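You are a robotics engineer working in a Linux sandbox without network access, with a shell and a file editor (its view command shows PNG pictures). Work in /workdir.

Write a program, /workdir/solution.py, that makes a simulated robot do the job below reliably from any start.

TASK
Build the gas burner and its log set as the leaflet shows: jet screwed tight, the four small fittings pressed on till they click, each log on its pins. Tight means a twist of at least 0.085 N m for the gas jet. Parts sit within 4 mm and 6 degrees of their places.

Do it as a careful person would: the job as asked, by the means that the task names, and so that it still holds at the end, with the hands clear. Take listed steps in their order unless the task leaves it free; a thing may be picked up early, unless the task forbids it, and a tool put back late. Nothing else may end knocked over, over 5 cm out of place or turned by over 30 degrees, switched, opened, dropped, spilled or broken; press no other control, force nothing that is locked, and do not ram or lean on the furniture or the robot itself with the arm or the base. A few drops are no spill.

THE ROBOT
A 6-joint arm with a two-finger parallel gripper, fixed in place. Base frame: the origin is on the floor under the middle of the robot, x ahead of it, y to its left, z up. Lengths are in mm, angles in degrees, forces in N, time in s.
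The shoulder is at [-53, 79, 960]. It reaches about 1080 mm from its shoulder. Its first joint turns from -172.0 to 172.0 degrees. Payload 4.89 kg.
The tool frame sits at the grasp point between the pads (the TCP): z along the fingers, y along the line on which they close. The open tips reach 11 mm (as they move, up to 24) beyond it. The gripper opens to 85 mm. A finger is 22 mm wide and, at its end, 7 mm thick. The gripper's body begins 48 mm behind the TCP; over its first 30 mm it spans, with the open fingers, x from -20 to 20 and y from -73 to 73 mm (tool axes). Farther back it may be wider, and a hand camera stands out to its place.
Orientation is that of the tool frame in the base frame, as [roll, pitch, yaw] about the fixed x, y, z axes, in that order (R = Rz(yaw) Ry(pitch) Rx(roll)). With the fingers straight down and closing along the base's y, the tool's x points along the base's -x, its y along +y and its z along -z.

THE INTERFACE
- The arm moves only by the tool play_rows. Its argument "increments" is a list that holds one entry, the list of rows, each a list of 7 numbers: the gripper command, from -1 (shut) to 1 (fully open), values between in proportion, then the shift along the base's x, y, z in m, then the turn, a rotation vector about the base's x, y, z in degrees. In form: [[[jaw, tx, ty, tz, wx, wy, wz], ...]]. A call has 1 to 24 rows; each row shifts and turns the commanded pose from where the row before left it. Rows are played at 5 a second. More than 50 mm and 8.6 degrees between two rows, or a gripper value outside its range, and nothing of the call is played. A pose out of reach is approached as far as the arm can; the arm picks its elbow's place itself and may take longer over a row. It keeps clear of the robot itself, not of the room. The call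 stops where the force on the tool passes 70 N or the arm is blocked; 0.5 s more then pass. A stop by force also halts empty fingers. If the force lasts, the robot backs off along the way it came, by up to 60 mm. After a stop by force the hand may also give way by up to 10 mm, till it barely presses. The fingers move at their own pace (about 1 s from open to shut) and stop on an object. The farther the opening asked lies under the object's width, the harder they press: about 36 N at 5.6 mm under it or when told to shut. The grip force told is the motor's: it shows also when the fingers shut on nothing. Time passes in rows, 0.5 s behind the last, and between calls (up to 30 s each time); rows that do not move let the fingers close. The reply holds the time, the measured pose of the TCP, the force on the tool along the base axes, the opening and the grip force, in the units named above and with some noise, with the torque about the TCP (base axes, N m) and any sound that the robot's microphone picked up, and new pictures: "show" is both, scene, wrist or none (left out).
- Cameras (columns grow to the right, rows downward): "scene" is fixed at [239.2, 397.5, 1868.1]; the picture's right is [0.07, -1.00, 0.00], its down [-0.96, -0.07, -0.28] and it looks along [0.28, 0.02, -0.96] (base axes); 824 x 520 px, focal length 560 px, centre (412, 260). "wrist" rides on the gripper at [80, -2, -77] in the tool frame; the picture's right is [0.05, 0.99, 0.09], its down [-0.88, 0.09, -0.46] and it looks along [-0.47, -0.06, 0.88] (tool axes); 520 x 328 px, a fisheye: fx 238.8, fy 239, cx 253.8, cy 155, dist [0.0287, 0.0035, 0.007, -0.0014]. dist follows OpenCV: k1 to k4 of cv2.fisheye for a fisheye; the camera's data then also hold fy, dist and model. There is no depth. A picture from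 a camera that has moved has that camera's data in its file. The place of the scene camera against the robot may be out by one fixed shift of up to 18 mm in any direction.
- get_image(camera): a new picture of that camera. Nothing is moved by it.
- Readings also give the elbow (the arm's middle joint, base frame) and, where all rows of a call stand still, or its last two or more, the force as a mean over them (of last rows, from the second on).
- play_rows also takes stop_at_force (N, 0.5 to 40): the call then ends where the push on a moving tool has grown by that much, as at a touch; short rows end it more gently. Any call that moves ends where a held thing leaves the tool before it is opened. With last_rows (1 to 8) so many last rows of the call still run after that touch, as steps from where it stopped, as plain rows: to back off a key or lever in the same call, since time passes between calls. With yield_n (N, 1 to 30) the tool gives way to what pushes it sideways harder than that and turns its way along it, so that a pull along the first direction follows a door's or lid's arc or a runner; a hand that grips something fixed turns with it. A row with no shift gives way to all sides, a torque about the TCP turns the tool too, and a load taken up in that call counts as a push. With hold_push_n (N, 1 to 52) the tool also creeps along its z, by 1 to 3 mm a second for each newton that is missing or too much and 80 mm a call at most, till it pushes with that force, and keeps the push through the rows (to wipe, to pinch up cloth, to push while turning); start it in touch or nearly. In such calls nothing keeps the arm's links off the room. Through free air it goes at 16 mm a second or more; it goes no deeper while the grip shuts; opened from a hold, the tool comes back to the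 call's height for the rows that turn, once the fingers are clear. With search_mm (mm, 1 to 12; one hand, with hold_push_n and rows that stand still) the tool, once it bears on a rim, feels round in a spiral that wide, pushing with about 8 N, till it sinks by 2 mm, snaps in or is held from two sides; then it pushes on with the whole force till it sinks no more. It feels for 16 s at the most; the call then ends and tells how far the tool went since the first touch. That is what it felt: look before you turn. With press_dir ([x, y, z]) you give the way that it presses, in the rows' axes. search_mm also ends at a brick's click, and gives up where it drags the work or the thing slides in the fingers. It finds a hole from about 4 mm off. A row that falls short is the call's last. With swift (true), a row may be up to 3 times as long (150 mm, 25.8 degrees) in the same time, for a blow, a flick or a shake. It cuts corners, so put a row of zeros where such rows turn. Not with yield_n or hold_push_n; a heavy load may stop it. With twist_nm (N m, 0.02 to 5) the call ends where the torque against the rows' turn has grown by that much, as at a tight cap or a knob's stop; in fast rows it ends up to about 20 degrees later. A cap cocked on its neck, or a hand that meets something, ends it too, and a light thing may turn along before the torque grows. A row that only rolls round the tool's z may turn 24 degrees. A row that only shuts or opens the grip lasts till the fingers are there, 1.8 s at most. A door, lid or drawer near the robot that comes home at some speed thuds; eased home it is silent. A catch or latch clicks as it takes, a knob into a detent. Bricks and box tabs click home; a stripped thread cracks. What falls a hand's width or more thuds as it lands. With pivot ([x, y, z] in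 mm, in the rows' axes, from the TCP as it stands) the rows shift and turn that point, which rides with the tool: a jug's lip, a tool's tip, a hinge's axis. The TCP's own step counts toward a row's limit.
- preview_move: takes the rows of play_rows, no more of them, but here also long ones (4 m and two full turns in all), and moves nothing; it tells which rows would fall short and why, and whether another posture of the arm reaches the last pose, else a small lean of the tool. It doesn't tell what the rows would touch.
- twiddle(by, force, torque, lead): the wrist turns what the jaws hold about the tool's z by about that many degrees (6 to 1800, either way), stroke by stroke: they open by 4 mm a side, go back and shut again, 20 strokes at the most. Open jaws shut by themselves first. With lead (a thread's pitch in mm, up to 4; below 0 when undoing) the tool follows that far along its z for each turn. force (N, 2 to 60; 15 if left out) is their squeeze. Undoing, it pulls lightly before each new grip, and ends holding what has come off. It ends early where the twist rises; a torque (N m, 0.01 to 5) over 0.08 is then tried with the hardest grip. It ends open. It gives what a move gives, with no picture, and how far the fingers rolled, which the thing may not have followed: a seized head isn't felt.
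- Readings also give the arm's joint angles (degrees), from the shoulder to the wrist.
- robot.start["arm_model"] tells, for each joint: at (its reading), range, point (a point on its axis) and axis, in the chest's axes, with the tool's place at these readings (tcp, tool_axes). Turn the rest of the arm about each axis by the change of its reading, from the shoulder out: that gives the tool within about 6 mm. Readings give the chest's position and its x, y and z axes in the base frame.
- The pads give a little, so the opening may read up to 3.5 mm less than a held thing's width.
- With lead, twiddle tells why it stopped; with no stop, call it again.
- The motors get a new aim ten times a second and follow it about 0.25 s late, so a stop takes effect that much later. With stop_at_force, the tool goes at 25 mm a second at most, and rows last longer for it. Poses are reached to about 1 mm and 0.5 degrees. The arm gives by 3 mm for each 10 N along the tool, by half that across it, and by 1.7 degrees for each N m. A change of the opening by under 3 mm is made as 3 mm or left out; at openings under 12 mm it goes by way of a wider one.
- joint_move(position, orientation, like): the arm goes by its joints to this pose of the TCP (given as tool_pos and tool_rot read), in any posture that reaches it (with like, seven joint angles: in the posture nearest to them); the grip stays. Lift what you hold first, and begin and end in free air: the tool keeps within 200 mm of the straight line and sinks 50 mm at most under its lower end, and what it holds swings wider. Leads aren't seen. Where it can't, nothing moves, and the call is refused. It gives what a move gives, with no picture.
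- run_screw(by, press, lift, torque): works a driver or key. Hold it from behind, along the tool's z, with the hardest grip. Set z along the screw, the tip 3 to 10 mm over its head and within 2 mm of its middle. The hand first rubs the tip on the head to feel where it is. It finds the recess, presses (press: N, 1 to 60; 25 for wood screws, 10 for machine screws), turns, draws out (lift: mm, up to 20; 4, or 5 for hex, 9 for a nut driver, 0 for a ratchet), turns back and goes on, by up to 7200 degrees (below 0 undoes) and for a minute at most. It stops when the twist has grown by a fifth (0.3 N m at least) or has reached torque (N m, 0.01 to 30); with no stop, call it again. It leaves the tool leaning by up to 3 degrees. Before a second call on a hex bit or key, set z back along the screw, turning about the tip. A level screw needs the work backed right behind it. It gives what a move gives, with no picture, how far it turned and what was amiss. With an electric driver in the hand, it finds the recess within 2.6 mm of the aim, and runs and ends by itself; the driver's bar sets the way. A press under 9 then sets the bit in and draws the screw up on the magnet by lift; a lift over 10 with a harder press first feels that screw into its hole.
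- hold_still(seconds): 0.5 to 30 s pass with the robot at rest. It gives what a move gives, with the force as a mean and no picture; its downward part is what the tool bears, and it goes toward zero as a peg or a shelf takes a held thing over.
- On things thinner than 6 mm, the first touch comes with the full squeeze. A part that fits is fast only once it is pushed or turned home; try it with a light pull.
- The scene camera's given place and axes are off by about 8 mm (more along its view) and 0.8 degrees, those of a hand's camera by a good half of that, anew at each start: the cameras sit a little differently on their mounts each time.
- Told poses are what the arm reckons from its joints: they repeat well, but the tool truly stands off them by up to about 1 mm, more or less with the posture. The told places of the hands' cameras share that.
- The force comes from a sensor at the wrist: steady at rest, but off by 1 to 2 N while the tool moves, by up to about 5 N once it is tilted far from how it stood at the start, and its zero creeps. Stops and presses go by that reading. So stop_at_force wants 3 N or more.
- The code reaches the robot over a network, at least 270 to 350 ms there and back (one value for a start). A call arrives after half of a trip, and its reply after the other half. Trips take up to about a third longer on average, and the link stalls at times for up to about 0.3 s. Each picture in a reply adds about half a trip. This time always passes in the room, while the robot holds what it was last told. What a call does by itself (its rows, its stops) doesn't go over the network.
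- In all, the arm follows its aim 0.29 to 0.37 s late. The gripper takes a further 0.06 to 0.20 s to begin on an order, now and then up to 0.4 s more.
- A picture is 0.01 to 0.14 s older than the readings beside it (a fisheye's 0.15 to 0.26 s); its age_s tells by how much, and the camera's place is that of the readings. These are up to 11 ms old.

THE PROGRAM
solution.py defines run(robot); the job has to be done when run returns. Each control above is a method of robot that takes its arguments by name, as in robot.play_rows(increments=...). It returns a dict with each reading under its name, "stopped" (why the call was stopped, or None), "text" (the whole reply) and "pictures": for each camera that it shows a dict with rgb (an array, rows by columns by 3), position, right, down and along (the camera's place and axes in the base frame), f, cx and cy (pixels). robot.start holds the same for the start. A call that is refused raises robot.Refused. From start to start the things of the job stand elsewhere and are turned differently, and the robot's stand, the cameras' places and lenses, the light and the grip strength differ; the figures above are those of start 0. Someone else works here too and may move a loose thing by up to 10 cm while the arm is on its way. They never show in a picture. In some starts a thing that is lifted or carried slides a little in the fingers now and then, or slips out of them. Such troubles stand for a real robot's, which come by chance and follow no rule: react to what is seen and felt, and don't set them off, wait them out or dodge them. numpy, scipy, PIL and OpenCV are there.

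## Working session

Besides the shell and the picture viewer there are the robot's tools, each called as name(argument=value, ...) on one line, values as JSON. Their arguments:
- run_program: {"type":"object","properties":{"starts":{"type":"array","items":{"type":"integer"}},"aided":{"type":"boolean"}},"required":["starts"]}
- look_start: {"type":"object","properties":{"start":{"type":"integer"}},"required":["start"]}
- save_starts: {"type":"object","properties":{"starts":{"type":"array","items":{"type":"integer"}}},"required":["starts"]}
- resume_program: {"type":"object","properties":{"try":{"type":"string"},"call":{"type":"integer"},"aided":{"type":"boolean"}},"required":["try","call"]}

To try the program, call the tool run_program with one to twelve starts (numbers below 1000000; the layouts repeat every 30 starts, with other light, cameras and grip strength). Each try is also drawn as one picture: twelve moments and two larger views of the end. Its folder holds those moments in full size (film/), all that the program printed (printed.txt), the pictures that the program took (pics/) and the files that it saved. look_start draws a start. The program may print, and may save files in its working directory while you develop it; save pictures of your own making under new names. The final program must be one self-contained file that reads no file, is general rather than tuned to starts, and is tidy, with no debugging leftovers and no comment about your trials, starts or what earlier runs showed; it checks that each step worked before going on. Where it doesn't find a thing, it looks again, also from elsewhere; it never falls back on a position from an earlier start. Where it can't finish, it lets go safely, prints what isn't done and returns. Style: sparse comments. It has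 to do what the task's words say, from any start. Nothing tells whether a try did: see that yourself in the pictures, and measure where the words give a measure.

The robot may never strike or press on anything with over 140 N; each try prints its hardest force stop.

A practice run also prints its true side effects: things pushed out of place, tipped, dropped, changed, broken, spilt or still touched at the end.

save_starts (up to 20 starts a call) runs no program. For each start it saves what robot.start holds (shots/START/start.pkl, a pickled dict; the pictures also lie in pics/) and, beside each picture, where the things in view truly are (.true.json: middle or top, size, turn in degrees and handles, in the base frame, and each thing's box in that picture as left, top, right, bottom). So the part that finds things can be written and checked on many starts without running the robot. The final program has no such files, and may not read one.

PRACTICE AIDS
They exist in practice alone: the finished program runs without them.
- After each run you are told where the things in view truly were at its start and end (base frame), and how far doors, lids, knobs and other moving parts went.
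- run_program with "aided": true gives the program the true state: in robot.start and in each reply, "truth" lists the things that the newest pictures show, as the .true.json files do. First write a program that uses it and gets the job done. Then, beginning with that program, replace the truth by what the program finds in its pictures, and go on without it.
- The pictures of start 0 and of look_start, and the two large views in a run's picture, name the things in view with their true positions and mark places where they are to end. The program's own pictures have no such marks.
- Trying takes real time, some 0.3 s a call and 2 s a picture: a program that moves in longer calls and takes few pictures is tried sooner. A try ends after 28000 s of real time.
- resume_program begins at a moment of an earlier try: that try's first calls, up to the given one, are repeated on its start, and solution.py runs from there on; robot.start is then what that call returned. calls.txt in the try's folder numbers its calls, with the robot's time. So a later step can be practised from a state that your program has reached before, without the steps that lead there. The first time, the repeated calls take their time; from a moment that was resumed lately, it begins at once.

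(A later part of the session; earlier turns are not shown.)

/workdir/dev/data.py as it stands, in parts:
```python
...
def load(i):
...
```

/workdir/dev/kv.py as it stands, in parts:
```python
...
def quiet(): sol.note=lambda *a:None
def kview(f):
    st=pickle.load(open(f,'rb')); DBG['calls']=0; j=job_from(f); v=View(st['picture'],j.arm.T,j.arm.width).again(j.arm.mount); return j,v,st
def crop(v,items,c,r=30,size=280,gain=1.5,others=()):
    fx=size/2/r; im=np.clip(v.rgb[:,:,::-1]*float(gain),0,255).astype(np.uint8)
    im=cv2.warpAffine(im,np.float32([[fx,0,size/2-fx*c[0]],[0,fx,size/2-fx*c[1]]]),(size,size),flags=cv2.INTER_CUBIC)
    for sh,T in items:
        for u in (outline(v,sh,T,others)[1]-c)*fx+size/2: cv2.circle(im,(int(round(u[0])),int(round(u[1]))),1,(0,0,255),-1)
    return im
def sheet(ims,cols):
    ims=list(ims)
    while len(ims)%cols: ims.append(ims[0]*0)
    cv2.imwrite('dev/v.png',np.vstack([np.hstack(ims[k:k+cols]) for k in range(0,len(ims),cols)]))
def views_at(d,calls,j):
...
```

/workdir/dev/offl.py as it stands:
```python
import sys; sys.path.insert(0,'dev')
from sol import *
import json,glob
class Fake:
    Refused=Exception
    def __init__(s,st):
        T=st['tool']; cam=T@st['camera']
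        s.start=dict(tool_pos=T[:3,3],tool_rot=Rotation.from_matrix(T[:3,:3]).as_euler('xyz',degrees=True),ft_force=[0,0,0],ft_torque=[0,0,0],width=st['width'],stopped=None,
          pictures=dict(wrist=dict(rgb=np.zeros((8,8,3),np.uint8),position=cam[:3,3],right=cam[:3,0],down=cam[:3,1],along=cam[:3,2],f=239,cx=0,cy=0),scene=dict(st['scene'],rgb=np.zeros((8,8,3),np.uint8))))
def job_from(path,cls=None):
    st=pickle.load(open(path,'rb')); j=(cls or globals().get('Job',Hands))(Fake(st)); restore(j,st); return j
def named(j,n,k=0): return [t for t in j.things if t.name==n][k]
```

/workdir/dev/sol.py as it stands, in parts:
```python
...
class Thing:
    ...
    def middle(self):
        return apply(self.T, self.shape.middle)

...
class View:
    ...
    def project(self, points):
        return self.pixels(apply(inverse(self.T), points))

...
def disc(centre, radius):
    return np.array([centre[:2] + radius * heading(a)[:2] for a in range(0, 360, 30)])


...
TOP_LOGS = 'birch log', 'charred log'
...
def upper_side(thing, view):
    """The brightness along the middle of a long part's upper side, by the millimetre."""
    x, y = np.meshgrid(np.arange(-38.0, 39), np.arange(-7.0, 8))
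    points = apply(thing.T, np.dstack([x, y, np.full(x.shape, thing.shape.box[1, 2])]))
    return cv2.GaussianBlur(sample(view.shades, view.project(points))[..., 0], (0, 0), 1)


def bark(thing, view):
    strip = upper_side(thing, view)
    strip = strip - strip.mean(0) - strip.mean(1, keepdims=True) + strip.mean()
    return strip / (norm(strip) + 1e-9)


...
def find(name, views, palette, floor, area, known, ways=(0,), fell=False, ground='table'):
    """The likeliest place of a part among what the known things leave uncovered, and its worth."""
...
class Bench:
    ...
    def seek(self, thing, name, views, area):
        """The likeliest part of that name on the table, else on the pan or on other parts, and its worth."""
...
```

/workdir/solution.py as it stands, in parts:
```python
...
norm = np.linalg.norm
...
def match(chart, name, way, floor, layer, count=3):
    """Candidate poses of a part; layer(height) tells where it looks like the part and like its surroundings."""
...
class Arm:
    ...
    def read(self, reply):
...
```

```bash
cd /workdir; cat dev/src/08_hands.py; sed -n 1,208p dev/src/05_arm.py
```

```text
# ---------------------------------------------------------------- handling

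# A part's place in the pan's frame, and how far above it the part is clear of its pins.
Place = namedtuple('Place', 'name x y z yaw entry')
PLACES = [
    Place('gas jet', -122, SPINE, 22.2, None, 8),
    Place('burner bar', 0, SPINE, 34, 0, 12),
    *[Place(name, x, STUD_ROW, 20.2, None, 10) for name, x in STUDS.items()],
    *[Place('grate bar', x, SPINE, DECK, 90, 14) for x in (-80, 80)],
    Place('ash log', 0, SPINE - 45, 71, 0, 22.5),
    Place('oak log', 0, SPINE + 45, 71, 0, 22.5),
    Place('birch log', -79, SPINE, 105.2, 115, 15),
    Place('birch log', 79, SPINE, 105.2, 65, 15),
    Place('charred log', 0, SPINE, 105.2, 90, 15),
]
HANDY = 6, 9
PADS = np.array([0, 0, 16])
# Shifts and turns, in the tool's axes, by which a part may have slid between the pads.
SLIDES = [(0, 0, 3.5, 0, 0, 0), (0, 0, 7, 0, 0, 0)]
TIPS = [(0, 0, 0, 0, 4.5, 0), (0, 0, 0, 0, -4.5, 0)]
WIDE_SLIDES = [(x, 0, z, 0, tip, 0) for tip in (0, 6, -6, 12, -12) for x in range(-8, 9, 4) for z in (-4, 0, 5, 10)]


def squared(held):
    """The pose in the hand of a part whose flat sides have laid themselves against the pads."""
    side = held[:3, abs(held[1, :3]).argmax()]
    return pose(PADS, swing(side * np.sign(side[1]), (0, 1, 0))) @ pose(-PADS) @ held


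class Hands(Bench):
    def grip(self, thing, grasp):
        """Takes hold of a part if it is still where it was seen."""
        arm, held, before = self.arm, inverse(grasp.T) @ thing.T, thing.middle()
        arm.jaws(grasp.opening)
        self.go(backed(grasp.T, 35))
        view = arm.look()
        agree = settle(thing, [view], self.scenery(thing), 2, shifts=() if thing.name in SMALL else (-3.5, 3.5))
        note('last look', agree, thing.middle() - before, off(thing))  #DBG
        draw(view, [(thing.shape, thing.T)], 'last')  #DBG
        if agree < (0.25 if thing.fell else 0.4 * self.rigour) or norm(thing.middle() - before) > 5:
            return False
        T = shifted(grasp.T, thing.middle() - before)
        arm.trim(backed(T, 35))
        if not arm.slide(T[:3, 3] - arm.T[:3, 3], 5, 7):
            arm.trim(T)
            held = shifted(held, (T[:3, 3] - arm.T[:3, 3]) @ T[:3, :3] * (1, 0, 1))
            arm.jaws(0)
            note('gripped', arm.width, arm.force, arm.T[:3, 3] - T[:3, 3])  #DBG
            if abs(arm.width + 1 - HOLDS[thing.name].width) < (14 if roll_of(thing) else 4):
                self.load, self.held, arm.holding = thing, squared(held) if thing.name in BARS else held, arm.width
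                arm.slide(25 * UP, 8)
                note('lifted', arm.width, arm.force, arm.torque)  #DBG
                return True
            arm.jaws(grasp.opening)
        arm.line(backed(T, 40))
        return False

    def release(self):
        """Opens the fingers a little and draws the hand back."""
        arm, thing = self.arm, self.load
        thing.T, arm.holding, self.load = arm.T @ self.held, 0, None
        if thing.name in BARS and roll_of(thing):
            # Drawn off level, the upper finger tips the bar onto its next face.
            arm.jaws(arm.width + 4)
            arm.slide(-40 * arm.T[:3, 2] * (1, 1, 0), 3, 20)
        else:
            arm.jaws(max(arm.width, HOLDS[thing.name].width) + 10)
        arm.line(backed(arm.T, 40), 10)

    def put(self, T):
        """Sets the held part down on the table."""
        arm = self.arm
        self.go(shifted(T, 30 * UP) @ inverse(self.held))
        self.measure(arm.look())
        short = max(0, 4 - self.room().arm_gap(T @ inverse(self.held)))
        arm.trim(shifted(T, (25 + short) * UP) @ inverse(self.held))
        arm.slide(-19 * UP, 4, 4) or arm.slide(-8 * UP, 1.5, 3)
        note('put', (arm.T @ self.held)[2, 3] - T[2, 3], arm.force)  #DBG
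        self.release()

    def recover(self):
        """Frees the hand after a step that went wrong."""
        arm, thing = self.arm, self.load
        arm.play([np.zeros(6)] * 5)
        if thing and arm.width > 2 and (arm.holding or self.gap(arm.T) >= Room.FAR):
            arm.slide(30 * UP, 4, 25)
            self.put(thing.T)
        elif thing:
            # The fingers may have shut on the top of a part that has come down.
            arm.jaws(arm.width + 10 if arm.width > 2 else 0)
            self.reckon_fall(thing)
        arm.line(raised(arm.T, 50))

    def reckon_fall(self, thing):
        """Guesses where a part that slipped has landed: on its pins, or on whatever lay under it."""
        T, seat, room = self.arm.T @ self.held, self.nearest_seat(self.place_for(thing)), self.room()
        fall, self.load = apply(T, thing.shape.middle) - thing.middle(), None
        if norm((T - seat)[:2, 3]) < (4 if thing.name in SMALL else 10):
            thing.T = seat
            self.mounted.append(thing)
            return
        thing.T, thing.fell = shifted(thing.T, fall * (1, 1, 0)), True
        thing.spin(bearing(T[:3, 0]) - bearing(thing.T[:3, 0]))
        while thing.name not in SMALL and room.gap(thing.shape.boxes, thing.T, False) < 0:
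            thing.T = shifted(thing.T, 5 * UP)

    def free_spots(self, thing, shun):
        """Places on the table with room round them, the best first."""
        chart = Chart(self.table.area, 10, 20)
        free = np.uint8(chart.within)
        inset = cv2.distanceTransform(free, cv2.DIST_L2, 5) * chart.step
        for other in self.room(thing).things:
            cells = (apply(other.T, other.shape.points)[:, :2] - chart.xy[0, 0]) / chart.step
            cv2.fillConvexPoly(free, cv2.convexHull(np.int32(cells)), 0)
        free[~chart.within] = 1
        space = cv2.distanceTransform(free, cv2.DIST_L2, 5) * chart.step
        strain = np.maximum(abs(norm(chart.xy - SHOULDER[:2], axis=2) - 650) - 130, 0)
        score = 50 + np.minimum(space, 100) + 0.5 * np.minimum(inset, 120) - 0.5 * strain \
            - 0.03 * norm(chart.xy - thing.middle()[:2], axis=2)
        for point in shun:
            score -= np.maximum(220 - norm(chart.xy - point[:2], axis=2), 0)
        score[(inset < 50) | (space < 35)] = 0
        return [np.r_[chart.xy[at], self.table.height] for at, worth in chart.peaks(score, 25, 55) if worth > 0]

    def ways(self, thing):
        """The grasps that suit the mounting of a part."""
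        options = grasps(thing, self.table.height)
        if thing.name not in SMALL and thing.T[2, 2] < 0.99:
            return []
        if thing.name == 'gas jet':
            return [g for g in options if g.T[2, 2] < -0.999]
        if thing.name == 'burner bar':
            tab = apply(thing.T, (122, 0, 12))
            return [g for g in options if 55 < apply(inverse(g.T), tab)[0] < 88]
        return options

    def all_ways(self, thing):
        rolls = (0,) if thing.name == 'burner bar' else (20, -20, 10, -10, 0)
        return grasps(thing, self.table.height, rolls if roll_of(thing) else (0, 10, -10))

    def stages(self, thing, shun, R, ways, seats, limit):
        """Spots and headings on the table at which a part that lies like R can be taken to one of the seats."""
        lie = resting(thing.name, R)
        options = ways(Thing(thing.name, shifted(lie, self.table.height * UP)))
        room, found, settings = self.room(thing), [], {}
        for spot, yaw in itertools.product(self.free_spots(thing, shun), range(0, 360, 30)):
            move = pose(spot, rz(yaw)) @ pose(-self.table.height * UP)
            there = Thing(thing.name, pose(spot, rz(yaw)) @ lie)
            if self.table.inset(there) > 20 \
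                    and all(room.gap(thing.shape.boxes, shifted(there.T, h * UP), False) > 12 for h in (0, 25, 50)):
                onward = plan(Room(self.table, room.things + [there]), there, seats,
                              [g._replace(T=move @ g.T) for g in options], limit, settings)
                found += [pose(spot, rz(yaw))] * bool(onward)
            if len(found) > 7:
                break
        return found

    def next_stages(self, thing, shun):
        """Poses on the table that bring a part nearer to being mounted: first righted, then as it lies."""
        name, roll = thing.name, roll_of(thing)
        R = thing.T[:3, :3] if name in STUDS else np.eye(3)
        R = ry(90) if R[2, 2] < -0.8 else R
        spots = self.stages(thing, shun, R, self.ways, self.seats(self.place_for(thing)), HANDY[name in SMALL])
        # A part that has rolled over is turned back in steps.
        roll, step = (90 * round(roll / 90), 44) if name in BARS else (roll, 55)
        righted = [T @ resting(name, R @ rx(roll - np.clip(roll, -step, step))) for T in spots]
        yield righted
        if thing.fell and angle_between(R[2], thing.T[2, :3]) > 35:
            R = max(LIES[name] + [lie.T for lie in LIES[name]], key=lambda lie: lie[2] @ thing.T[2, :3])
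            yield [T @ resting(name, R) for T in self.stages(thing, shun, R, self.all_ways, righted, 16)]

    def fetch(self, thing, shun=()):
        """Moves a part to where it is easier to take, or first what is in the way; tells whether there was a way."""
        options, stages = self.all_ways(thing), []
        for more in self.next_stages(thing, shun):
            stages += more
            if found := plan(self.room(), thing, more, options):
                note('fetch', thing.name, len(stages), found.cost, posture(found.grasp.T).round(), found.seat[:3, 3])  #DBG
                if self.grip(thing, found.grasp):
                    self.put(found.seat)
                return True
        others = [t for t in self.loose() if t is not thing and not shun]
        if found := plan(self.room(*others), thing, stages, options):
            T = found.grasp.T
            if self.make_way(others, [T, backed(T, 40), found.seat @ inverse(thing.T) @ T], found.grasp.opening):
                return True
        if stroke := raking(self.room(thing), thing):
            self.rake(thing, *stroke)
            return True
        stroke = raking(self.room(thing, *others), thing)
        return bool(stroke) and self.make_way(others, [stroke[0], shifted(*stroke)], 0)

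    def make_way(self, things, poses, opening):
        thing = max(things, key=lambda t: tightness(Room(self.table, [t]), poses, opening))
        note('TROUBLE', 'in the way', thing.name)  #DBG
        self.locate(thing)
        return self.fetch(thing, [poses[0][:3, 3], *linkage(posture(poses[0]))[1]])

    def rake(self, thing, T, pull):
        """Draws a part that cannot be gripped where it lies aside with the shut fingers."""
        arm = self.arm
        note('rake', thing.name, posture(T).round(), pull)  #DBG
        arm.jaws(0)
        self.go(backed(T, 40))
        arm.trim(backed(T, 40))
        arm.slide(T[:3, 3] - arm.T[:3, 3], 4, 4)
        arm.slide(pull, 4, 20)
        note('raked', arm.force, arm.T[:3, 3] - T[:3, 3])  #DBG
        arm.line(shifted(backed(arm.T, 15), 25 * UP), 10)
        thing.T = shifted(thing.T, pull * (1 if thing.name in SMALL else 0.5))

    def place_for(self, thing):
        return [p for p in PLACES if p.name == thing.name][sum(t.name == thing.name for t in self.mounted)]

    def measure(self, view, widely=True):
        """Fits the held part, which may have slid or tipped between the pads, to a picture."""
        tool, thing = self.arm.T, self.load
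        others = () if thing.name in SMALL else self.scenery(thing)
        keep(self, 'measure')  #DBG

        def fit(starts):
            return fit_pose(thing.shape, tool @ self.held, [view], (0.5, 0.6, 1, 0.7, 1, 1), others,
                            tool[:3, :3], (5, 4, 3, 2, 1.5), apply(tool, PADS), starts)

        T, agree = fit(SLIDES if thing.name in SMALL else TIPS + SLIDES)
        if thing.name in SLENDER and agree < 0.75 and (tipped := fit(TIPS))[1] > agree + 0.09:
            T, agree = tipped
        wide = None  #DBG
        if widely and agree < 0.5 and (wide := fit(WIDE_SLIDES))[1] > max(0.5, agree + 0.15):
            T, agree = wide
        held = inverse(tool) @ T  #DBG
        note('measure', 100 if wide else 4, apply(held, thing.shape.middle) - apply(self.held, thing.shape.middle), turn_vector(held[:3, :3] @ self.held[:3, :3].T), agree, off(Thing(thing.name, T)))  #DBG
        if agree > (0.35 if widely else 0.5) * self.rigour:
            self.held = inverse(tool) @ T
        return agree > 0.35 * self.rigour

    def seats(self, place):
        yaws = range(0, 360, 15) if place.yaw is None else [place.yaw + a for a in (0, 180)]
        loose = pose(4 * UP if place.name in STUDS else (0, 0, 0))
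        return [self.pan.T @ loose @ pose(place[1:4], rz(a)) for a in yaws[:1 if place.name == 'burner bar' else None]]

    def nearest_seat(self, place):
        """The seat that asks the least turn of the held part."""
        R = (self.arm.T @ self.held)[:3, :3]
        if place.yaw is None:
            return pose(apply(self.pan.T, place[1:4]), swing(R[:, 2], UP) @ R)
        return max(self.seats(place), key=lambda seat: seat[:3, 0] @ R[:, 0])

    def align(self, place, clear):
        """Brings the held part over its pins by sight, that far clear of them."""
        arm, high = self.arm, clear > 20
        for _ in range(3):
            view = arm.look()
            self.register(view)
            seen = self.measure(view, high)
            draw(view, [(self.load.shape, arm.T @ self.held), (self.assembly(), self.pan.T)], 'align')  #DBG
            if high and not seen:
                raise Trouble('the part does not sit in the fingers as it should')
            goal = shifted(self.nearest_seat(place), (place.entry + clear) * UP) @ inverse(self.held)
            far = norm(goal[:3, 3] - arm.T[:3, 3])
            arm.trim(goal)
            note('aligned', far, arm.T[:3, 3] - goal[:3, 3], turn_vector(arm.T[:3, :3] @ goal[:3, :3].T))  #DBG
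            if far < 1.5:
                break

    def height(self, place):
        """How far the held part is above its seat."""
        return (self.arm.T @ self.held)[2, 3] - self.pan.T[2, 3] - place.z


# ---------------------------------------------------------------- the arm

SHOULDER = np.array([60.0, 0.0, 960.0])
SIDE_STEP, WRIST_LINK, TOOL_LENGTH = 134.0, 100.0, 242.0
STRETCH, FOLD = 814.0, 230.0
# Postures of which the arm has fallen short.
BARRED = []


def posture(T):
    """Base turn, wrist radius, TCP height and the three wrist angles that give a tool pose."""
    wrist = T[:3, 3] - TOOL_LENGTH * T[:3, 2] - SHOULDER
    base = bearing(wrist) - np.degrees(np.arcsin(min(1, SIDE_STEP / norm(wrist[:2]))))
    out, left = heading(base), heading(base + 90)
    link = unit(np.cross(T[:3, 2], left))
    spin = np.degrees(np.arctan2(T[:3, 1] @ link, -T[:3, 0] @ link))
    return np.array([base, (wrist - WRIST_LINK * link) @ out, T[2, 3],
                     np.degrees(np.arctan2(link[2], link @ out)), angle_between(T[:3, 2], left), spin])


def linkage(q):
    """Tool axes and the three wrist joints' places, from the forearm on, of a posture."""
    base, radius, height, lift, sway, spin = q
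    R = rz(base) @ ry(-lift) @ rx(90 - sway) @ ry(180) @ rz(spin)
    link = rz(base) @ ry(-lift)[:, 0]
    first = SHOULDER + radius * heading(base)
    first[2] = height - TOOL_LENGTH * R[2, 2] - WRIST_LINK * link[2]
    second = first + SIDE_STEP * heading(base + 90)
    return R, np.array([first, second, second + WRIST_LINK * link])


def tool_pose(q):
    """The tool pose of a posture, drawn in as far as the arm's length asks."""
    rise = linkage(q)[1][0, 2] - SHOULDER[2]
    R, joints = linkage([q[0], min(q[1], np.sqrt(max(STRETCH ** 2 - rise ** 2, 0))), *q[2:]])
    return pose(joints[2] + TOOL_LENGTH * R[:, 2], R)


def reachable(T):
    q = posture(T)
    base, radius, _, lift, sway, spin = q
    return FOLD < norm(linkage(q)[1][0] - SHOULDER) <= STRETCH + 0.01 and radius > max(150, 3 * abs(base) - 30) \
        and -108 < base < 120 and abs(lift) < 75 and 20 < sway < 160 and abs(spin) < 171 \
        and all(norm((q - other) / (15, 40, 80, 25, 30, 90)) > 1 for other in BARRED)


def between(A, B, step=45.0, angle=8.0):
    """Poses along the straight way from A to B."""
    d, w = B[:3, 3] - A[:3, 3], turn_vector(B[:3, :3] @ A[:3, :3].T)
    n = max(1, int(np.ceil(max(norm(d) / step, norm(w) / angle))))
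    return [pose(A[:3, 3] + d * k / n, turn(w * k / n) @ A[:3, :3]) for k in range(1, n + 1)]


def sweep(a, b):
    """Poses along the even change from one posture to another."""
    change = abs(b - a) * (14, 1, 1, 6, 6, 5.5)
    n = max(1, int(np.ceil(norm(change) / 38)))
    return [tool_pose(a + (b - a) * k / n) for k in range(1, n + 1)]


class Arm:
    def __init__(self, robot):
        self.robot, self.opening, self.mount = robot, 85.0, np.eye(4)
        self.heard, self.holding = '', 0
        BARRED.clear()
        self.read(robot.start)
        picture = robot.start['pictures'].get('wrist') or robot.get_image(camera='wrist')['pictures']['wrist']
        self.camera = inverse(self.T) @ View(picture).told

    def read(self, reply):
        self.T = pose(reply['tool_pos'], Rotation.from_euler('xyz', reply['tool_rot'], degrees=True).as_matrix())
        self.force, self.torque = np.array(reply['ft_force']), np.array(reply['ft_torque'])
        self.width = reply['width']
        self.heard += str(reply.get('heard', ''))
        if self.holding and (self.width < self.holding - 5 or 'left the tool' in str(reply['stopped'])):
            self.holding = 0
            raise Trouble('the part slipped out of the fingers')
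        return reply['stopped']

    def play(self, steps, **options):
        """Plays steps of shift and turn; returns why the arm stopped early, if it did."""
        jaw = float(np.clip(self.opening / 42.5 - 1, -1, 1))
        rows = [[jaw, *(float(v) / 1000 for v in s[:3]), *(float(v) for v in s[3:])] for s in steps]
        options.setdefault('show', 'none')
        for k in range(0, len(rows), 24):
            stop = self.read(self.robot.play_rows(increments=[rows[k:k + 24]], **options))
            if stop:
                return stop
        return None

    def follow(self, poses, **options):
        steps, last = [], self.T
        for target in poses:
            for T in between(last, target, 48.0, 8.4):
                steps.append([*(T[:3, 3] - last[:3, 3]), *turn_vector(T[:3, :3] @ last[:3, :3].T)])
                last = T
        return self.play(steps + [np.zeros(6)], **options)

    def line(self, T, step=20.0, **options):
        return self.follow(between(self.T, T, step, 5.0), **options)

    def trim(self, T):
        """Takes out what is left of the error, in the whole steps that the arm resolves."""
        for _ in range(3):
            d, w = T[:3, 3] - self.T[:3, 3], turn_vector(T[:3, :3] @ self.T[:3, :3].T)
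            step = np.r_[np.round(d) * (abs(d) > 0.62), np.round(2 * w) / 2 * (abs(w) > 0.3)]
            if not step.any():
                return
            n = int(max(norm(d) / 10, norm(w) / 3)) + 1
            self.play([step / n] * n + [np.zeros(6)])

    def slide(self, d, step, force=None):
        """A straight shift that ends early at a touch of the given force."""
        n = max(1, int(np.ceil(norm(d) / step - 1e-6)))
        options = {'stop_at_force': force} if force else {}
        return self.play([np.r_[np.asarray(d) / n, 0, 0, 0]] * n, **options)

    def jaws(self, opening):
        self.opening = opening
        return self.play([np.zeros(6)] * 3)

    def look(self):
        picture = self.robot.get_image(camera='wrist')['pictures']['wrist']
        return View(picture, self.T, self.width).again(self.mount)

    def aimed(self, target, distance, R):
        """The tool pose with axes R whose camera looks at the target."""
        return pose(target - R @ (self.camera[:3, 3] + distance * self.camera[:3, 2]), R)


def backed(T, distance):
    return shifted(T, -distance * T[:3, 2])


def raised(T, height):
    return tool_pose(posture(shifted(T, height * UP)))


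def hand_axes(side, pitch=0.0):
    """Fingers down with the camera toward the given bearing, then swung toward that side."""
    return rz(side) @ rx(180) @ ry(pitch)


# ---------------------------------------------------------------- clearance

def box_gap(boxes, points):
    """Least signed distance of the points from any of the boxes."""
    d = abs(points[:, None] - boxes.mean(1)) - (boxes[:, 1] - boxes[:, 0]) / 2
    return (norm(np.maximum(d, 0), axis=2) + np.minimum(d.max(2), 0)).min()


CORNERS = np.array(list(itertools.product((0, 1), repeat=3)))


def corners(boxes, T):
    return apply(T, boxes[:, CORNERS, (0, 1, 2)].reshape(-1, 3))


class Room:
    """The table, the wall behind it and what stands on it."""

    FAR = 30.0

    def __init__(self, table, things):
        self.table, self.things = table, things

    def bounds_gap(self, points, floor=True):
        gap = self.table.wall[1] - (points @ self.table.wall[0]).max()
        return min(gap, points[:, 2].min() - self.table.height) if floor else gap

    def gap(self, boxes, T, floor=True):
        points, back = corners(boxes, T), inverse(T)
        gap = min(self.FAR, self.bounds_gap(points, floor))
        for thing in self.things:
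            if gap < 0:
                break
            if box_gap(boxes, apply(back, thing.middle())[None]) - thing.shape.radius > gap:
                continue
            skin = apply(back @ thing.T, thing.shape.skin())
            skin = skin[((skin > boxes[:, 0].min(0) - gap) & (skin < boxes[:, 1].max(0) + gap)).all(1)]
            if len(skin):
                gap = min(gap, box_gap(boxes, skin))
            if gap < 4 and thing.shape.holds(apply(inverse(thing.T), points)).any():
                gap = min(gap, -1)
        return gap

    def arm_gap(self, T):
        first, second, third = linkage(posture(T))[1]
        inward = unit(SHOULDER - first)
        balls = np.array([first, second, third, (first + second) / 2, (second + third) / 2,
                          first + 90 * inward, first + 180 * inward])
        gap = min(self.FAR, self.bounds_gap(balls) - 65)
        for thing in self.things:
            if norm(balls - thing.middle(), axis=1).min() - thing.shape.radius - 65 < gap:
                skin = apply(thing.T, thing.shape.skin()[::3])
                gap = min(gap, norm(skin[:, None] - balls, axis=2).min() - 65)
        return gap

    def finger_gap(self, T, width):
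        return self.gap(hand_boxes(round(width))[:4], T, floor=False)

    def body_gap(self, T, width):
        return min(self.gap(hand_boxes(round(width))[4:], T), self.arm_gap(T))

    def hand_gap(self, T, width):
        return min(self.gap(hand_boxes(round(width)), T), self.arm_gap(T))
```

View /workdir/runs/090_start230/film.png

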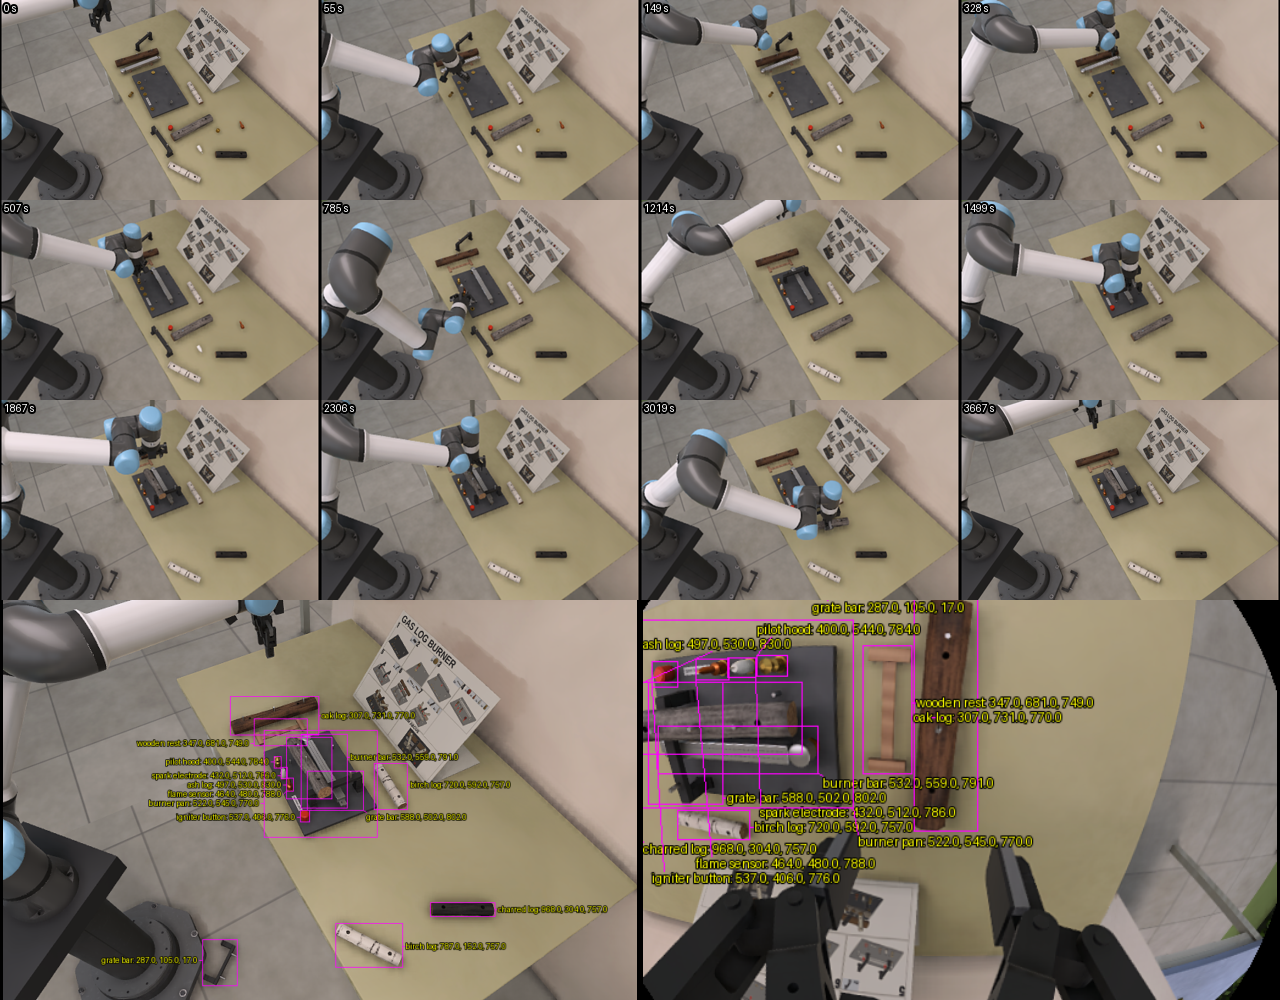

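```bash
cd /workdir; cat > dev/t.py <<'P'
from kv import *
quiet()
rows=[];n=0
for d in sorted(glob.glob('runs/0[5-9]*_start*')):
    try:
        src=open(d+'/solution.py').read()
        if not src.rstrip().endswith('STATE = None'): continue
        log=pickle.load(open(d+'/log.pkl','rb')); st=pickle.load(open(sorted(glob.glob(d+'/s0*.pkl'))[0],'rb'))
    except Exception as e: continue
    n+=1
    area=st['table']['area']; h=st['table']['height']
    import re
    for l in open(d+'/notes.txt'):
        m=re.match(r'\[(\d+) .*TROUBLE (.*) the part slipped',l)
        if not m: continue
        c,name=int(m[1]),m[2]
        r=[x for x in log if x[0]==c][0][3]
        p=np.array(r['tool_pos']); ins=cv2.pointPolygonTest(area,(float(p[0]),float(p[1])),True)
        land=None
        for x in log:
            if c<x[0]<c+25:
                ts=[t for t in x[3].get('truth',[]) if t['name']==name and 'centre' in t]
                if ts:
                    t=min(ts,key=lambda t:norm(p[:2]-t['centre'][:2])-1000*(t['centre'][2]<400)); 
                    if land is None or norm(p[:2]-t['centre'][:2])<norm(p[:2]-land['centre'][:2])-50 and land['centre'][2]>400: land=t
        if land: rows.append((ins,d[5:],c,name,round(p[2]-h),round(norm(p[:2]-land['centre'][:2])),round(land['centre'][2]-h),land['tilt']))
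print(n,len(rows))
for r in sorted(rows)[:28]: print(round(r[0]),*r[1:])
print([r for r in rows if r[6]<-100])
print(np.percentile([r[5] for r in rows],(50,75,90,95)),np.percentile([r[0] for r in rows],(10,25,50,75)))
P
python3 dev/t.py
```

```text
89 30
49 050_start189 315 grate bar 158 33 38 0
49 070_start436 219 flame sensor 117 17 6 100
61 065_start420 39 gas jet 116 16 8 90
75 065_start421 359 grate bar 158 46 11 98
75 065_start420 232 flame sensor 53 23 6 100
75 063_start344 194 flame sensor 53 2 6 100
77 070_start446 131 pilot hood 118 49 8 88
81 090_start230 365 grate bar 158 395 -728 98
83 065_start418 569 charred log 60 0 11 0
90 070_start437 240 flame sensor 52 5 7 100
122 050_start177 130 pilot hood 54 13 15 124
129 090_start290 793 charred log 123 12 14 90
146 065_start424 163 pilot hood 116 86 8 88
161 090_start290 540 charred log 199 8 11 0
166 072_start471 385 ash log 59 7 27 10
166 065_start418 397 grate bar 92 1 38 0
171 090_start290 514 charred log 215 13 11 0
197 090_start241 123 burner bar 121 52 9 1
219 071_start457 332 grate bar 223 13 38 0
221 065_start345 444 charred log 51 7 12 0
223 070_start439 311 grate bar 92 2 38 0
242 063_start330 423 gas jet 121 14 35 1
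248 065_start424 77 burner bar 61 41 14 0
250 063_start330 133 gas jet 70 15 32 0
255 065_start427 396 birch log 51 6 12 0
255 063_start325 246 flame sensor 118 77 7 100
269 072_start471 537 charred log 52 1 12 0
270 065_start427 116 pilot hood 117 99 9 88
[(80.99392200115734, '090_start230', 365, 'grate bar', 158, 395, -728, 98)]
[14.5  44.75 87.3  99.  ] [ 73.25  81.4  166.08 246.48]
```

```bash
cd /workdir; grep -n "" runs/090_start290/notes.txt | sed -n '/TROUBLE charred/,$p' | grep "spot\|orient\|fetch\|bark\|TROUBLE\|plan" | cut -c1-150 | sed 's/cpu[0-9]*//' | head -70
```

```text
324:[514 1222s ] TROUBLE charred log the part slipped out of the fingers
325:[526 1254s ] spot charred log 1.11 off [-0.   0.1  0.6] yaw -153.0 tilt 0
326:[526 1254s ] bark 0.46
327:[526 1254s ] orient 0 off [-0.   0.1  0.6] yaw -153.0 tilt 0
328:[526 1254s ] plan charred log 1.79 [  8. 783. 773.  14.  85. 162.] [ 39. 690. 879. -15.  91.  -5.]
333:[540 1285s ] TROUBLE charred log the part slipped out of the fingers
334:[552 1318s ] spot charred log 1.18 off [-0.2 -0.3  0.6] yaw -153.0 tilt 0
335:[552 1318s ] bark 0.25
336:[552 1318s ] orient 178.13 off [-0.  -0.6  0.5] yaw -153.0 tilt 0
337:[552 1318s ] fetch charred log 8 8.33 [  3. 807. 780.   6.  66. 160.] [801.68 210.53 766.08]
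344:[579 1387s ] spot charred log 0.93 off [0.9 0.6 0.6] yaw -30.0 tilt 51
345:[579 1387s ] orient 124.88 off [0.9 0.6 0.6] yaw -30.0 tilt 51
346:[579 1387s ] fetch charred log 8 3.41 [ 11. 738. 778. -14. 105.  43.] [806.75 207.95 756.46]
353:[604 1457s ] spot charred log 1.07 off [-0.9 -0.6  1.6] yaw 0.0 tilt 129
354:[604 1457s ] orient -92.79 off [-1.2 -0.6  1.8] yaw 0.0 tilt 129
355:[604 1457s ] fetch charred log 8 3.92 [ 13. 697. 778.  -5. 109.  14.] [806.75 211.89 751.53]
362:[628 1528s ] spot charred log 1.25 off [ 0.3 -0.5  0.3] yaw 0.0 tilt 180
363:[628 1528s ] bark 0.09
364:[628 1528s ] orient 179.37 off [ 0.3 -0.6  0.2] yaw 0.0 tilt 180
365:[628 1528s ] fetch charred log 8 6.72 [ -0. 646. 778.  -0.  70.  -0.] [796.76 219.31 766.28]
372:[655 1592s ] spot charred log 1.21 off [-0.5 -0.5 -0.2] yaw 90.0 tilt 129
373:[655 1592s ] orient 129.17 off [-0.5 -0.5 -0.2] yaw 90.0 tilt 129
374:[655 1592s ] fetch charred log 8 4.83 [  6. 759. 778. -20.  88.  96.] [806.75 207.67 757.19]
381:[681 1663s ] spot charred log 1.06 off [ 0.1 -1.9  1.9] yaw 179.0 tilt 51
382:[681 1663s ] orient -92.60 off [ 0.3 -1.9  2.5] yaw 179.0 tilt 51
383:[681 1663s ] fetch charred log 8 3.82 [ 12. 696. 778.  -5. 109.  14.] [806.75 201.92 751.51]
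390:[707 1735s ] spot charred log 1.17 off [-0.5  0.3  0.6] yaw 179.0 tilt 0
391:[707 1735s ] bark 0.23
392:[707 1735s ] orient -179.79 off [-0.6  0.3  0.4] yaw 179.0 tilt 0
393:[707 1735s ] fetch charred log 8 6.74 [ 12. 699. 778.  -5. 109.  14.] [806.75 199.37 766.34]
400:[731 1798s ] spot charred log 1.07 off [ 0.4  0.1 -0. ] yaw 180.0 tilt 51
401:[731 1798s ] orient -125.02 off [0.4 0.7 0.8] yaw 180.0 tilt 51
402:[731 1798s ] fetch charred log 8 3.49 [ 12. 694. 778.  -4. 110.  13.] [806.75 197.94 756.48]
408:[747 1837s ] TROUBLE charred log the charred log could not be taken
409:[758 1868s ] spot charred log 0.97 off [ 0.  -0.6 -0.1] yaw 180.0 tilt 129
410:[758 1868s ] orient -54.90 off [-0.4  1.  -1.7] yaw 180.0 tilt 129
411:[758 1868s ] fetch charred log 8 8.17 [ 12. 693. 778.  -4. 110.  13.] [806.75 209.31 745.78]
418:[782 1931s ] spot charred log 1.17 off [-0.1  0.2  0.5] yaw -177.0 tilt 180
419:[782 1931s ] bark -0.00
420:[782 1931s ] orient -179.70 off [-0.1 -0.   0.4] yaw -177.0 tilt 180
421:[782 1931s ] fetch charred log 8 6.78 [ 12. 686. 778.  -3. 110.  10.] [806.75 199.36 766.33]
426:[793 1961s ] TROUBLE charred log the part slipped out of the fingers
427:[805 1994s ] spot charred log 1.24 off [ 0.4 -0.   0.4] yaw -178.0 tilt 90
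428:[805 1994s ] orient -91.74 off [ 0.2  0.1 -0.4] yaw -178.0 tilt 90
429:[805 1994s ] fetch charred log 8 4.89 [ 12. 682. 778.  -3. 110.  10.] [806.75 192.07 751.38]
436:[826 2050s ] spot charred log 1.22 off [-0.1  0.5  0.4] yaw -179.0 tilt 180
437:[834 2073s ] spot charred log 1.23 off [-0.2  0.2  0.3] yaw -179.0 tilt 180
438:[834 2073s ] bark 0.07
439:[834 2073s ] orient -179.31 off [-0.2  0.1  0.3] yaw -179.0 tilt 180
440:[834 2073s ] fetch charred log 8 6.66 [ 14. 700. 778.  -5. 109.  14.] [796.75 219.31 766.27]
447:[858 2136s ] spot charred log 1.14 off [-0.  -0.7 -0.1] yaw 180.0 tilt 129
448:[858 2136s ] orient 129.38 off [-0.  -0.7 -0.1] yaw 180.0 tilt 129
449:[858 2136s ] fetch charred log 8 4.72 [ 14. 692. 778.  -5. 109.  15.] [796.75 217.65 757.23]
456:[886 2207s ] spot charred log 1.06 off [-1.9 -2.1  1.8] yaw 180.0 tilt 51
457:[886 2207s ] orient -93.75 off [-2.  -2.1  2.7] yaw 180.0 tilt 51
458:[886 2207s ] fetch charred log 8 3.79 [ 13. 687. 779.  -5. 109.  14.] [796.75 211.73 751.67]
465:[913 2277s ] spot charred log 1.23 off [ 0.3  0.2 -0. ] yaw 180.0 tilt 0
466:[913 2277s ] bark 0.44
467:[913 2277s ] orient 0 off [ 0.3  0.2 -0. ] yaw 180.0 tilt 0
468:[913 2277s ] plan charred log 0.02 [  7. 659. 771.  -0.  90.   7.] [ 39. 619. 878.   0.  90.  -5.]
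```

```bash
cd /workdir; grep -n "likeness" dev/src/*.py; cat dev/t_bark.py | head -40; cat > dev/t.py <<'P'
from kv import *
quiet()
d='runs/090_start290'; ims=[]
for f in sorted(glob.glob(d+'/k*_spot9.pkl')):
    j,v,st=kview(f); t=j.things[9]
    tr=st['truth']['charred log'][0]
    if tr['tilt'] not in (0,180): continue
    u,w=j.seek(Thing(t.name,t.T),t.name,[v],disc(np.array(tr['centre']),20))
    log=pickle.load(open(d+'/log.pkl','rb')); c=int(f.split('/k')[1][:4])
    calls=[x[0] for x in log if x[1]=='get_image' and x[0]<=c]
    v=views_at(d,[calls[-3 if t.fell else -1]],j)[0]
    im=crop(v,[],v.project(u.middle()),100,400,3.0)[120:280]; cv2.putText(im,f"{c} tilt {tr['tilt']}",(5,20),0,0.6,(0,0,255),2)
    b=bark(u,v); b=cv2.resize(np.uint8(np.clip(128+b*1500,0,255)),(400,80))
    ims.append(np.vstack([im,np.dstack([b]*3)]))
sheet(ims,3)
P
python3 dev/t.py
```

```text
dev/src/02_models.py:160:        self.bark, self.likeness = None, 0.45
dev/src/07_bench.py:208:                if max(np.sum(thing.bark * s) for s in (seen, seen[::-1, ::-1])) < thing.likeness:
dev/src/07_bench.py:209:                    thing.likeness -= 0.05
from kv import *
import sys
quiet()
d,kf,sf=sys.argv[1:4]
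j,v,st=kview(d+'/'+kf); k=int(kf.split('spot')[1][:-4]); t=j.things[k]
u,w=j.seek(t,t.name,[v],disc(t.middle(),40)); print(t.name,w)
s=pickle.load(open(d+'/'+sf,'rb')); s['barks']={k:bark(u,v)}
pickle.dump(s,open('dev/st.pkl','wb'))
```

View /workdir/dev/v.png

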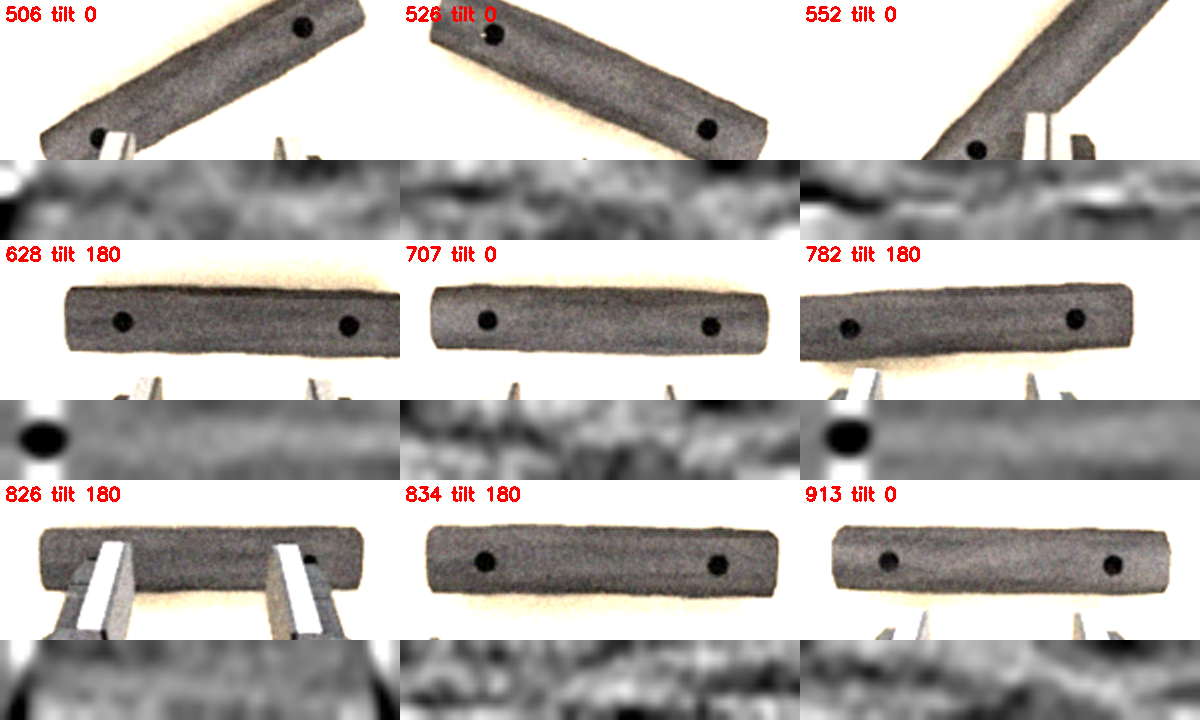

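```bash
cd /workdir; cat > dev/t_bk2.py <<'P'
from kv import *
import re,time
quiet(); half=int(sys.argv[1]); t0=time.time(); out=[]
for d in sorted(glob.glob('runs/0[5-9]*_start*'),reverse=True)[half::2]:
    if time.time()-t0>500: break
    try: lines=open(d+'/notes.txt').read().split('\n')
    except: continue
    cs=[int(re.match(r'\[(\d+)',l)[1]) for l in lines if '] bark ' in l]
    if len(cs)<4: continue
    try: log=pickle.load(open(d+'/log.pkl','rb'))
    except: continue
    for c in cs:
      try:
        for f in glob.glob(d+f'/k{c:04d}_spot*.pkl'):
            k=int(f.split('spot')[1][:-4]); j,v,st=kview(f); t=j.things[k]
            if t.name not in TOP_LOGS or t.name not in st['truth']: continue
            first=[l for l in lines if l.startswith(f'[{c} ') and ' spot ' in l][0]
            if t.name not in first: continue
            calls=[x[0] for x in log if x[1]=='get_image' and x[0]<=c]
            vs=views_at(d,calls[-3 if t.fell else -1:],j)
            u,w=find(t.name,vs,j.palette,j.table.height,disc(t.middle(),40),[x for x in j.things if x is not t and x.name!='wooden rest'],(0,),t.fell)
            tr=min(st['truth'][t.name],key=lambda x:norm(u.middle()-x['centre']))
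            if norm(u.middle()-tr['centre'])<3 and (tr['tilt']<5 or tr['tilt']>175) and norm(vs[0].project(u.middle())-vs[0].c)<60:
                out.append((d[5:],k,t.name,c,tr['tilt'],upper_side(u,vs[0])))
      except Exception as e: pass
pickle.dump(out,open(f'dev/bk{half}.pkl','wb')); print(len(out))
P
export OMP_NUM_THREADS=1; python3 dev/t_bk2.py 0 & python3 dev/t_bk2.py 1; wait
cat > dev/t.py <<'P'
import pickle,numpy as np,itertools,collections
from numpy.linalg import norm
np.set_printoptions(precision=2,suppress=True,linewidth=200)
R=pickle.load(open('dev/bk0.pkl','rb'))+pickle.load(open('dev/bk1.pkl','rb'))
def old(s):
    s=s-s.mean(0)-s.mean(1,keepdims=True)+s.mean(); return s/norm(s)
def new(k):
    def f(s):
        s=s-s.mean(0); s=s-np.median(s,axis=1,keepdims=True); s=np.tanh(s/(k*np.median(abs(s))+1e-9)); return s/norm(s)
    return f
G=collections.defaultdict(list)
for r in R: G[r[:3]].append(r)
for nm,f in [('old',old)]+[(k,new(k)) for k in (1,2,3,5)]:
  for name in 'birch log','charred log':
    same,diff=[],[]
    for k,g in G.items():
        if k[2]!=name: continue
        for a,b in itertools.combinations(g,2):
            x,y=f(a[5]),f(b[5]); c=max((x*y).sum(),(x*y[::-1,::-1]).sum())
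            (same if abs(a[4]-b[4])<90 else diff).append(c)
    print(nm,name,len(same),np.sort(same)[:8],len(diff),np.sort(diff)[-5:])
P
python3 dev/t.py
```

```text
22
36
old birch log 10 [0.08 0.87 0.92 0.93 0.94 0.95 0.97 0.98] 6 [-0.17 -0.11 -0.09 -0.07 -0.05]
old charred log 18 [0.23 0.25 0.44 0.46 0.48 0.54 0.57 0.68] 15 [0.09 0.09 0.09 0.1  0.13]
1 birch log 10 [0.13 0.26 0.45 0.51 0.52 0.57 0.62 0.7 ] 6 [-0.12 -0.1  -0.1  -0.09 -0.03]
1 charred log 18 [0.46 0.5  0.59 0.61 0.62 0.64 0.64 0.65] 15 [0.13 0.14 0.15 0.16 0.17]
2 birch log 10 [0.1  0.42 0.6  0.61 0.66 0.7  0.74 0.81] 6 [-0.17 -0.14 -0.13 -0.09 -0.08]
2 charred log 18 [0.44 0.45 0.59 0.6  0.63 0.65 0.67 0.68] 15 [0.13 0.14 0.15 0.15 0.15]
3 birch log 10 [0.08 0.54 0.68 0.69 0.75 0.78 0.8  0.86] 6 [-0.15 -0.15 -0.14 -0.1  -0.09]
3 charred log 18 [0.4  0.4  0.58 0.58 0.61 0.67 0.67 0.68] 15 [0.12 0.13 0.13 0.13 0.13]
5 birch log 10 [0.04 0.67 0.77 0.78 0.84 0.84 0.87 0.91] 6 [-0.16 -0.15 -0.13 -0.11 -0.08]
5 charred log 18 [0.34 0.35 0.54 0.55 0.57 0.63 0.67 0.67] 15 [0.11 0.11 0.11 0.12 0.12]
```

```bash
cd /workdir; cat >> dev/t.py <<'P'
f=new(3)
for k,g in G.items():
    if k[2]=='birch log' and len(g)>1:
        print(k,[(a[3],b[3],a[4],b[4],round(float(max((f(a[5])*f(b[5])).sum(),(f(a[5])*f(b[5])[::-1,::-1]).sum())),2)) for a,b in itertools.combinations(g,2)])
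for name in 'birch log','charred log':
    c=[max((f(a[5])*f(b[5])).sum(),(f(a[5])*f(b[5])[::-1,::-1]).sum()) for a in R for b in R if a[2]==b[2]==name and a[4]<90<b[4]]
    print(name,len(c),np.sort(c)[-4:])
P
python3 dev/t.py | tail -n +11; diff -r dev/src dev/bak/20 | head -30
```

```text
('090_start241', 8, 'birch log') [(446, 456, 0, 0, 0.08)]
('079_start491', 7, 'birch log') [(584, 615, 0, 0, 0.69), (584, 640, 0, 0, 0.75), (615, 640, 0, 0, 0.95)]
('079_start491', 8, 'birch log') [(666, 682, 0, 0, 0.54)]
('079_start487', 7, 'birch log') [(597, 654, 0, 179, -0.15), (597, 756, 0, 0, 0.87), (654, 756, 179, 0, -0.15)]
('079_start487', 8, 'birch log') [(781, 843, 0, 0, 0.8)]
('090_start250', 8, 'birch log') [(419, 427, 0, 0, 0.68)]
('079_start485', 7, 'birch log') [(663, 700, 0, 180, -0.1), (663, 785, 0, 0, 0.86), (700, 785, 180, 0, -0.09)]
('079_start482', 8, 'birch log') [(635, 668, 0, 180, -0.24), (635, 763, 0, 0, 0.78), (668, 763, 180, 0, -0.14)]
birch log 96 [0.13 0.16 0.28 0.4 ]
charred log 60 [0.16 0.19 0.19 0.22]
diff -r dev/src/04_finding.py dev/bak/20/04_finding.py
47c47
<             # The table top is smooth, and even in the shade nowhere much lighter than round about.
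---
>             # The table top is smooth, bark is not.
49,51d48
<             around = cv2.GaussianBlur(np.dstack([shades[::2, ::2, 0] * plain, np.float32(plain)]), (0, 0), 14)
<             around = cv2.resize(around[..., 0] / (around[..., 1] + 0.05), grain.shape[::-1])
<             table /= 1 + (np.maximum(shades[..., 0] - around, 0) / 0.2) ** 6
290,291d286
<             if any(t.name == name and norm(t.middle() - apply(T, shape.middle)) < 12 for t in known):
<                 continue
```

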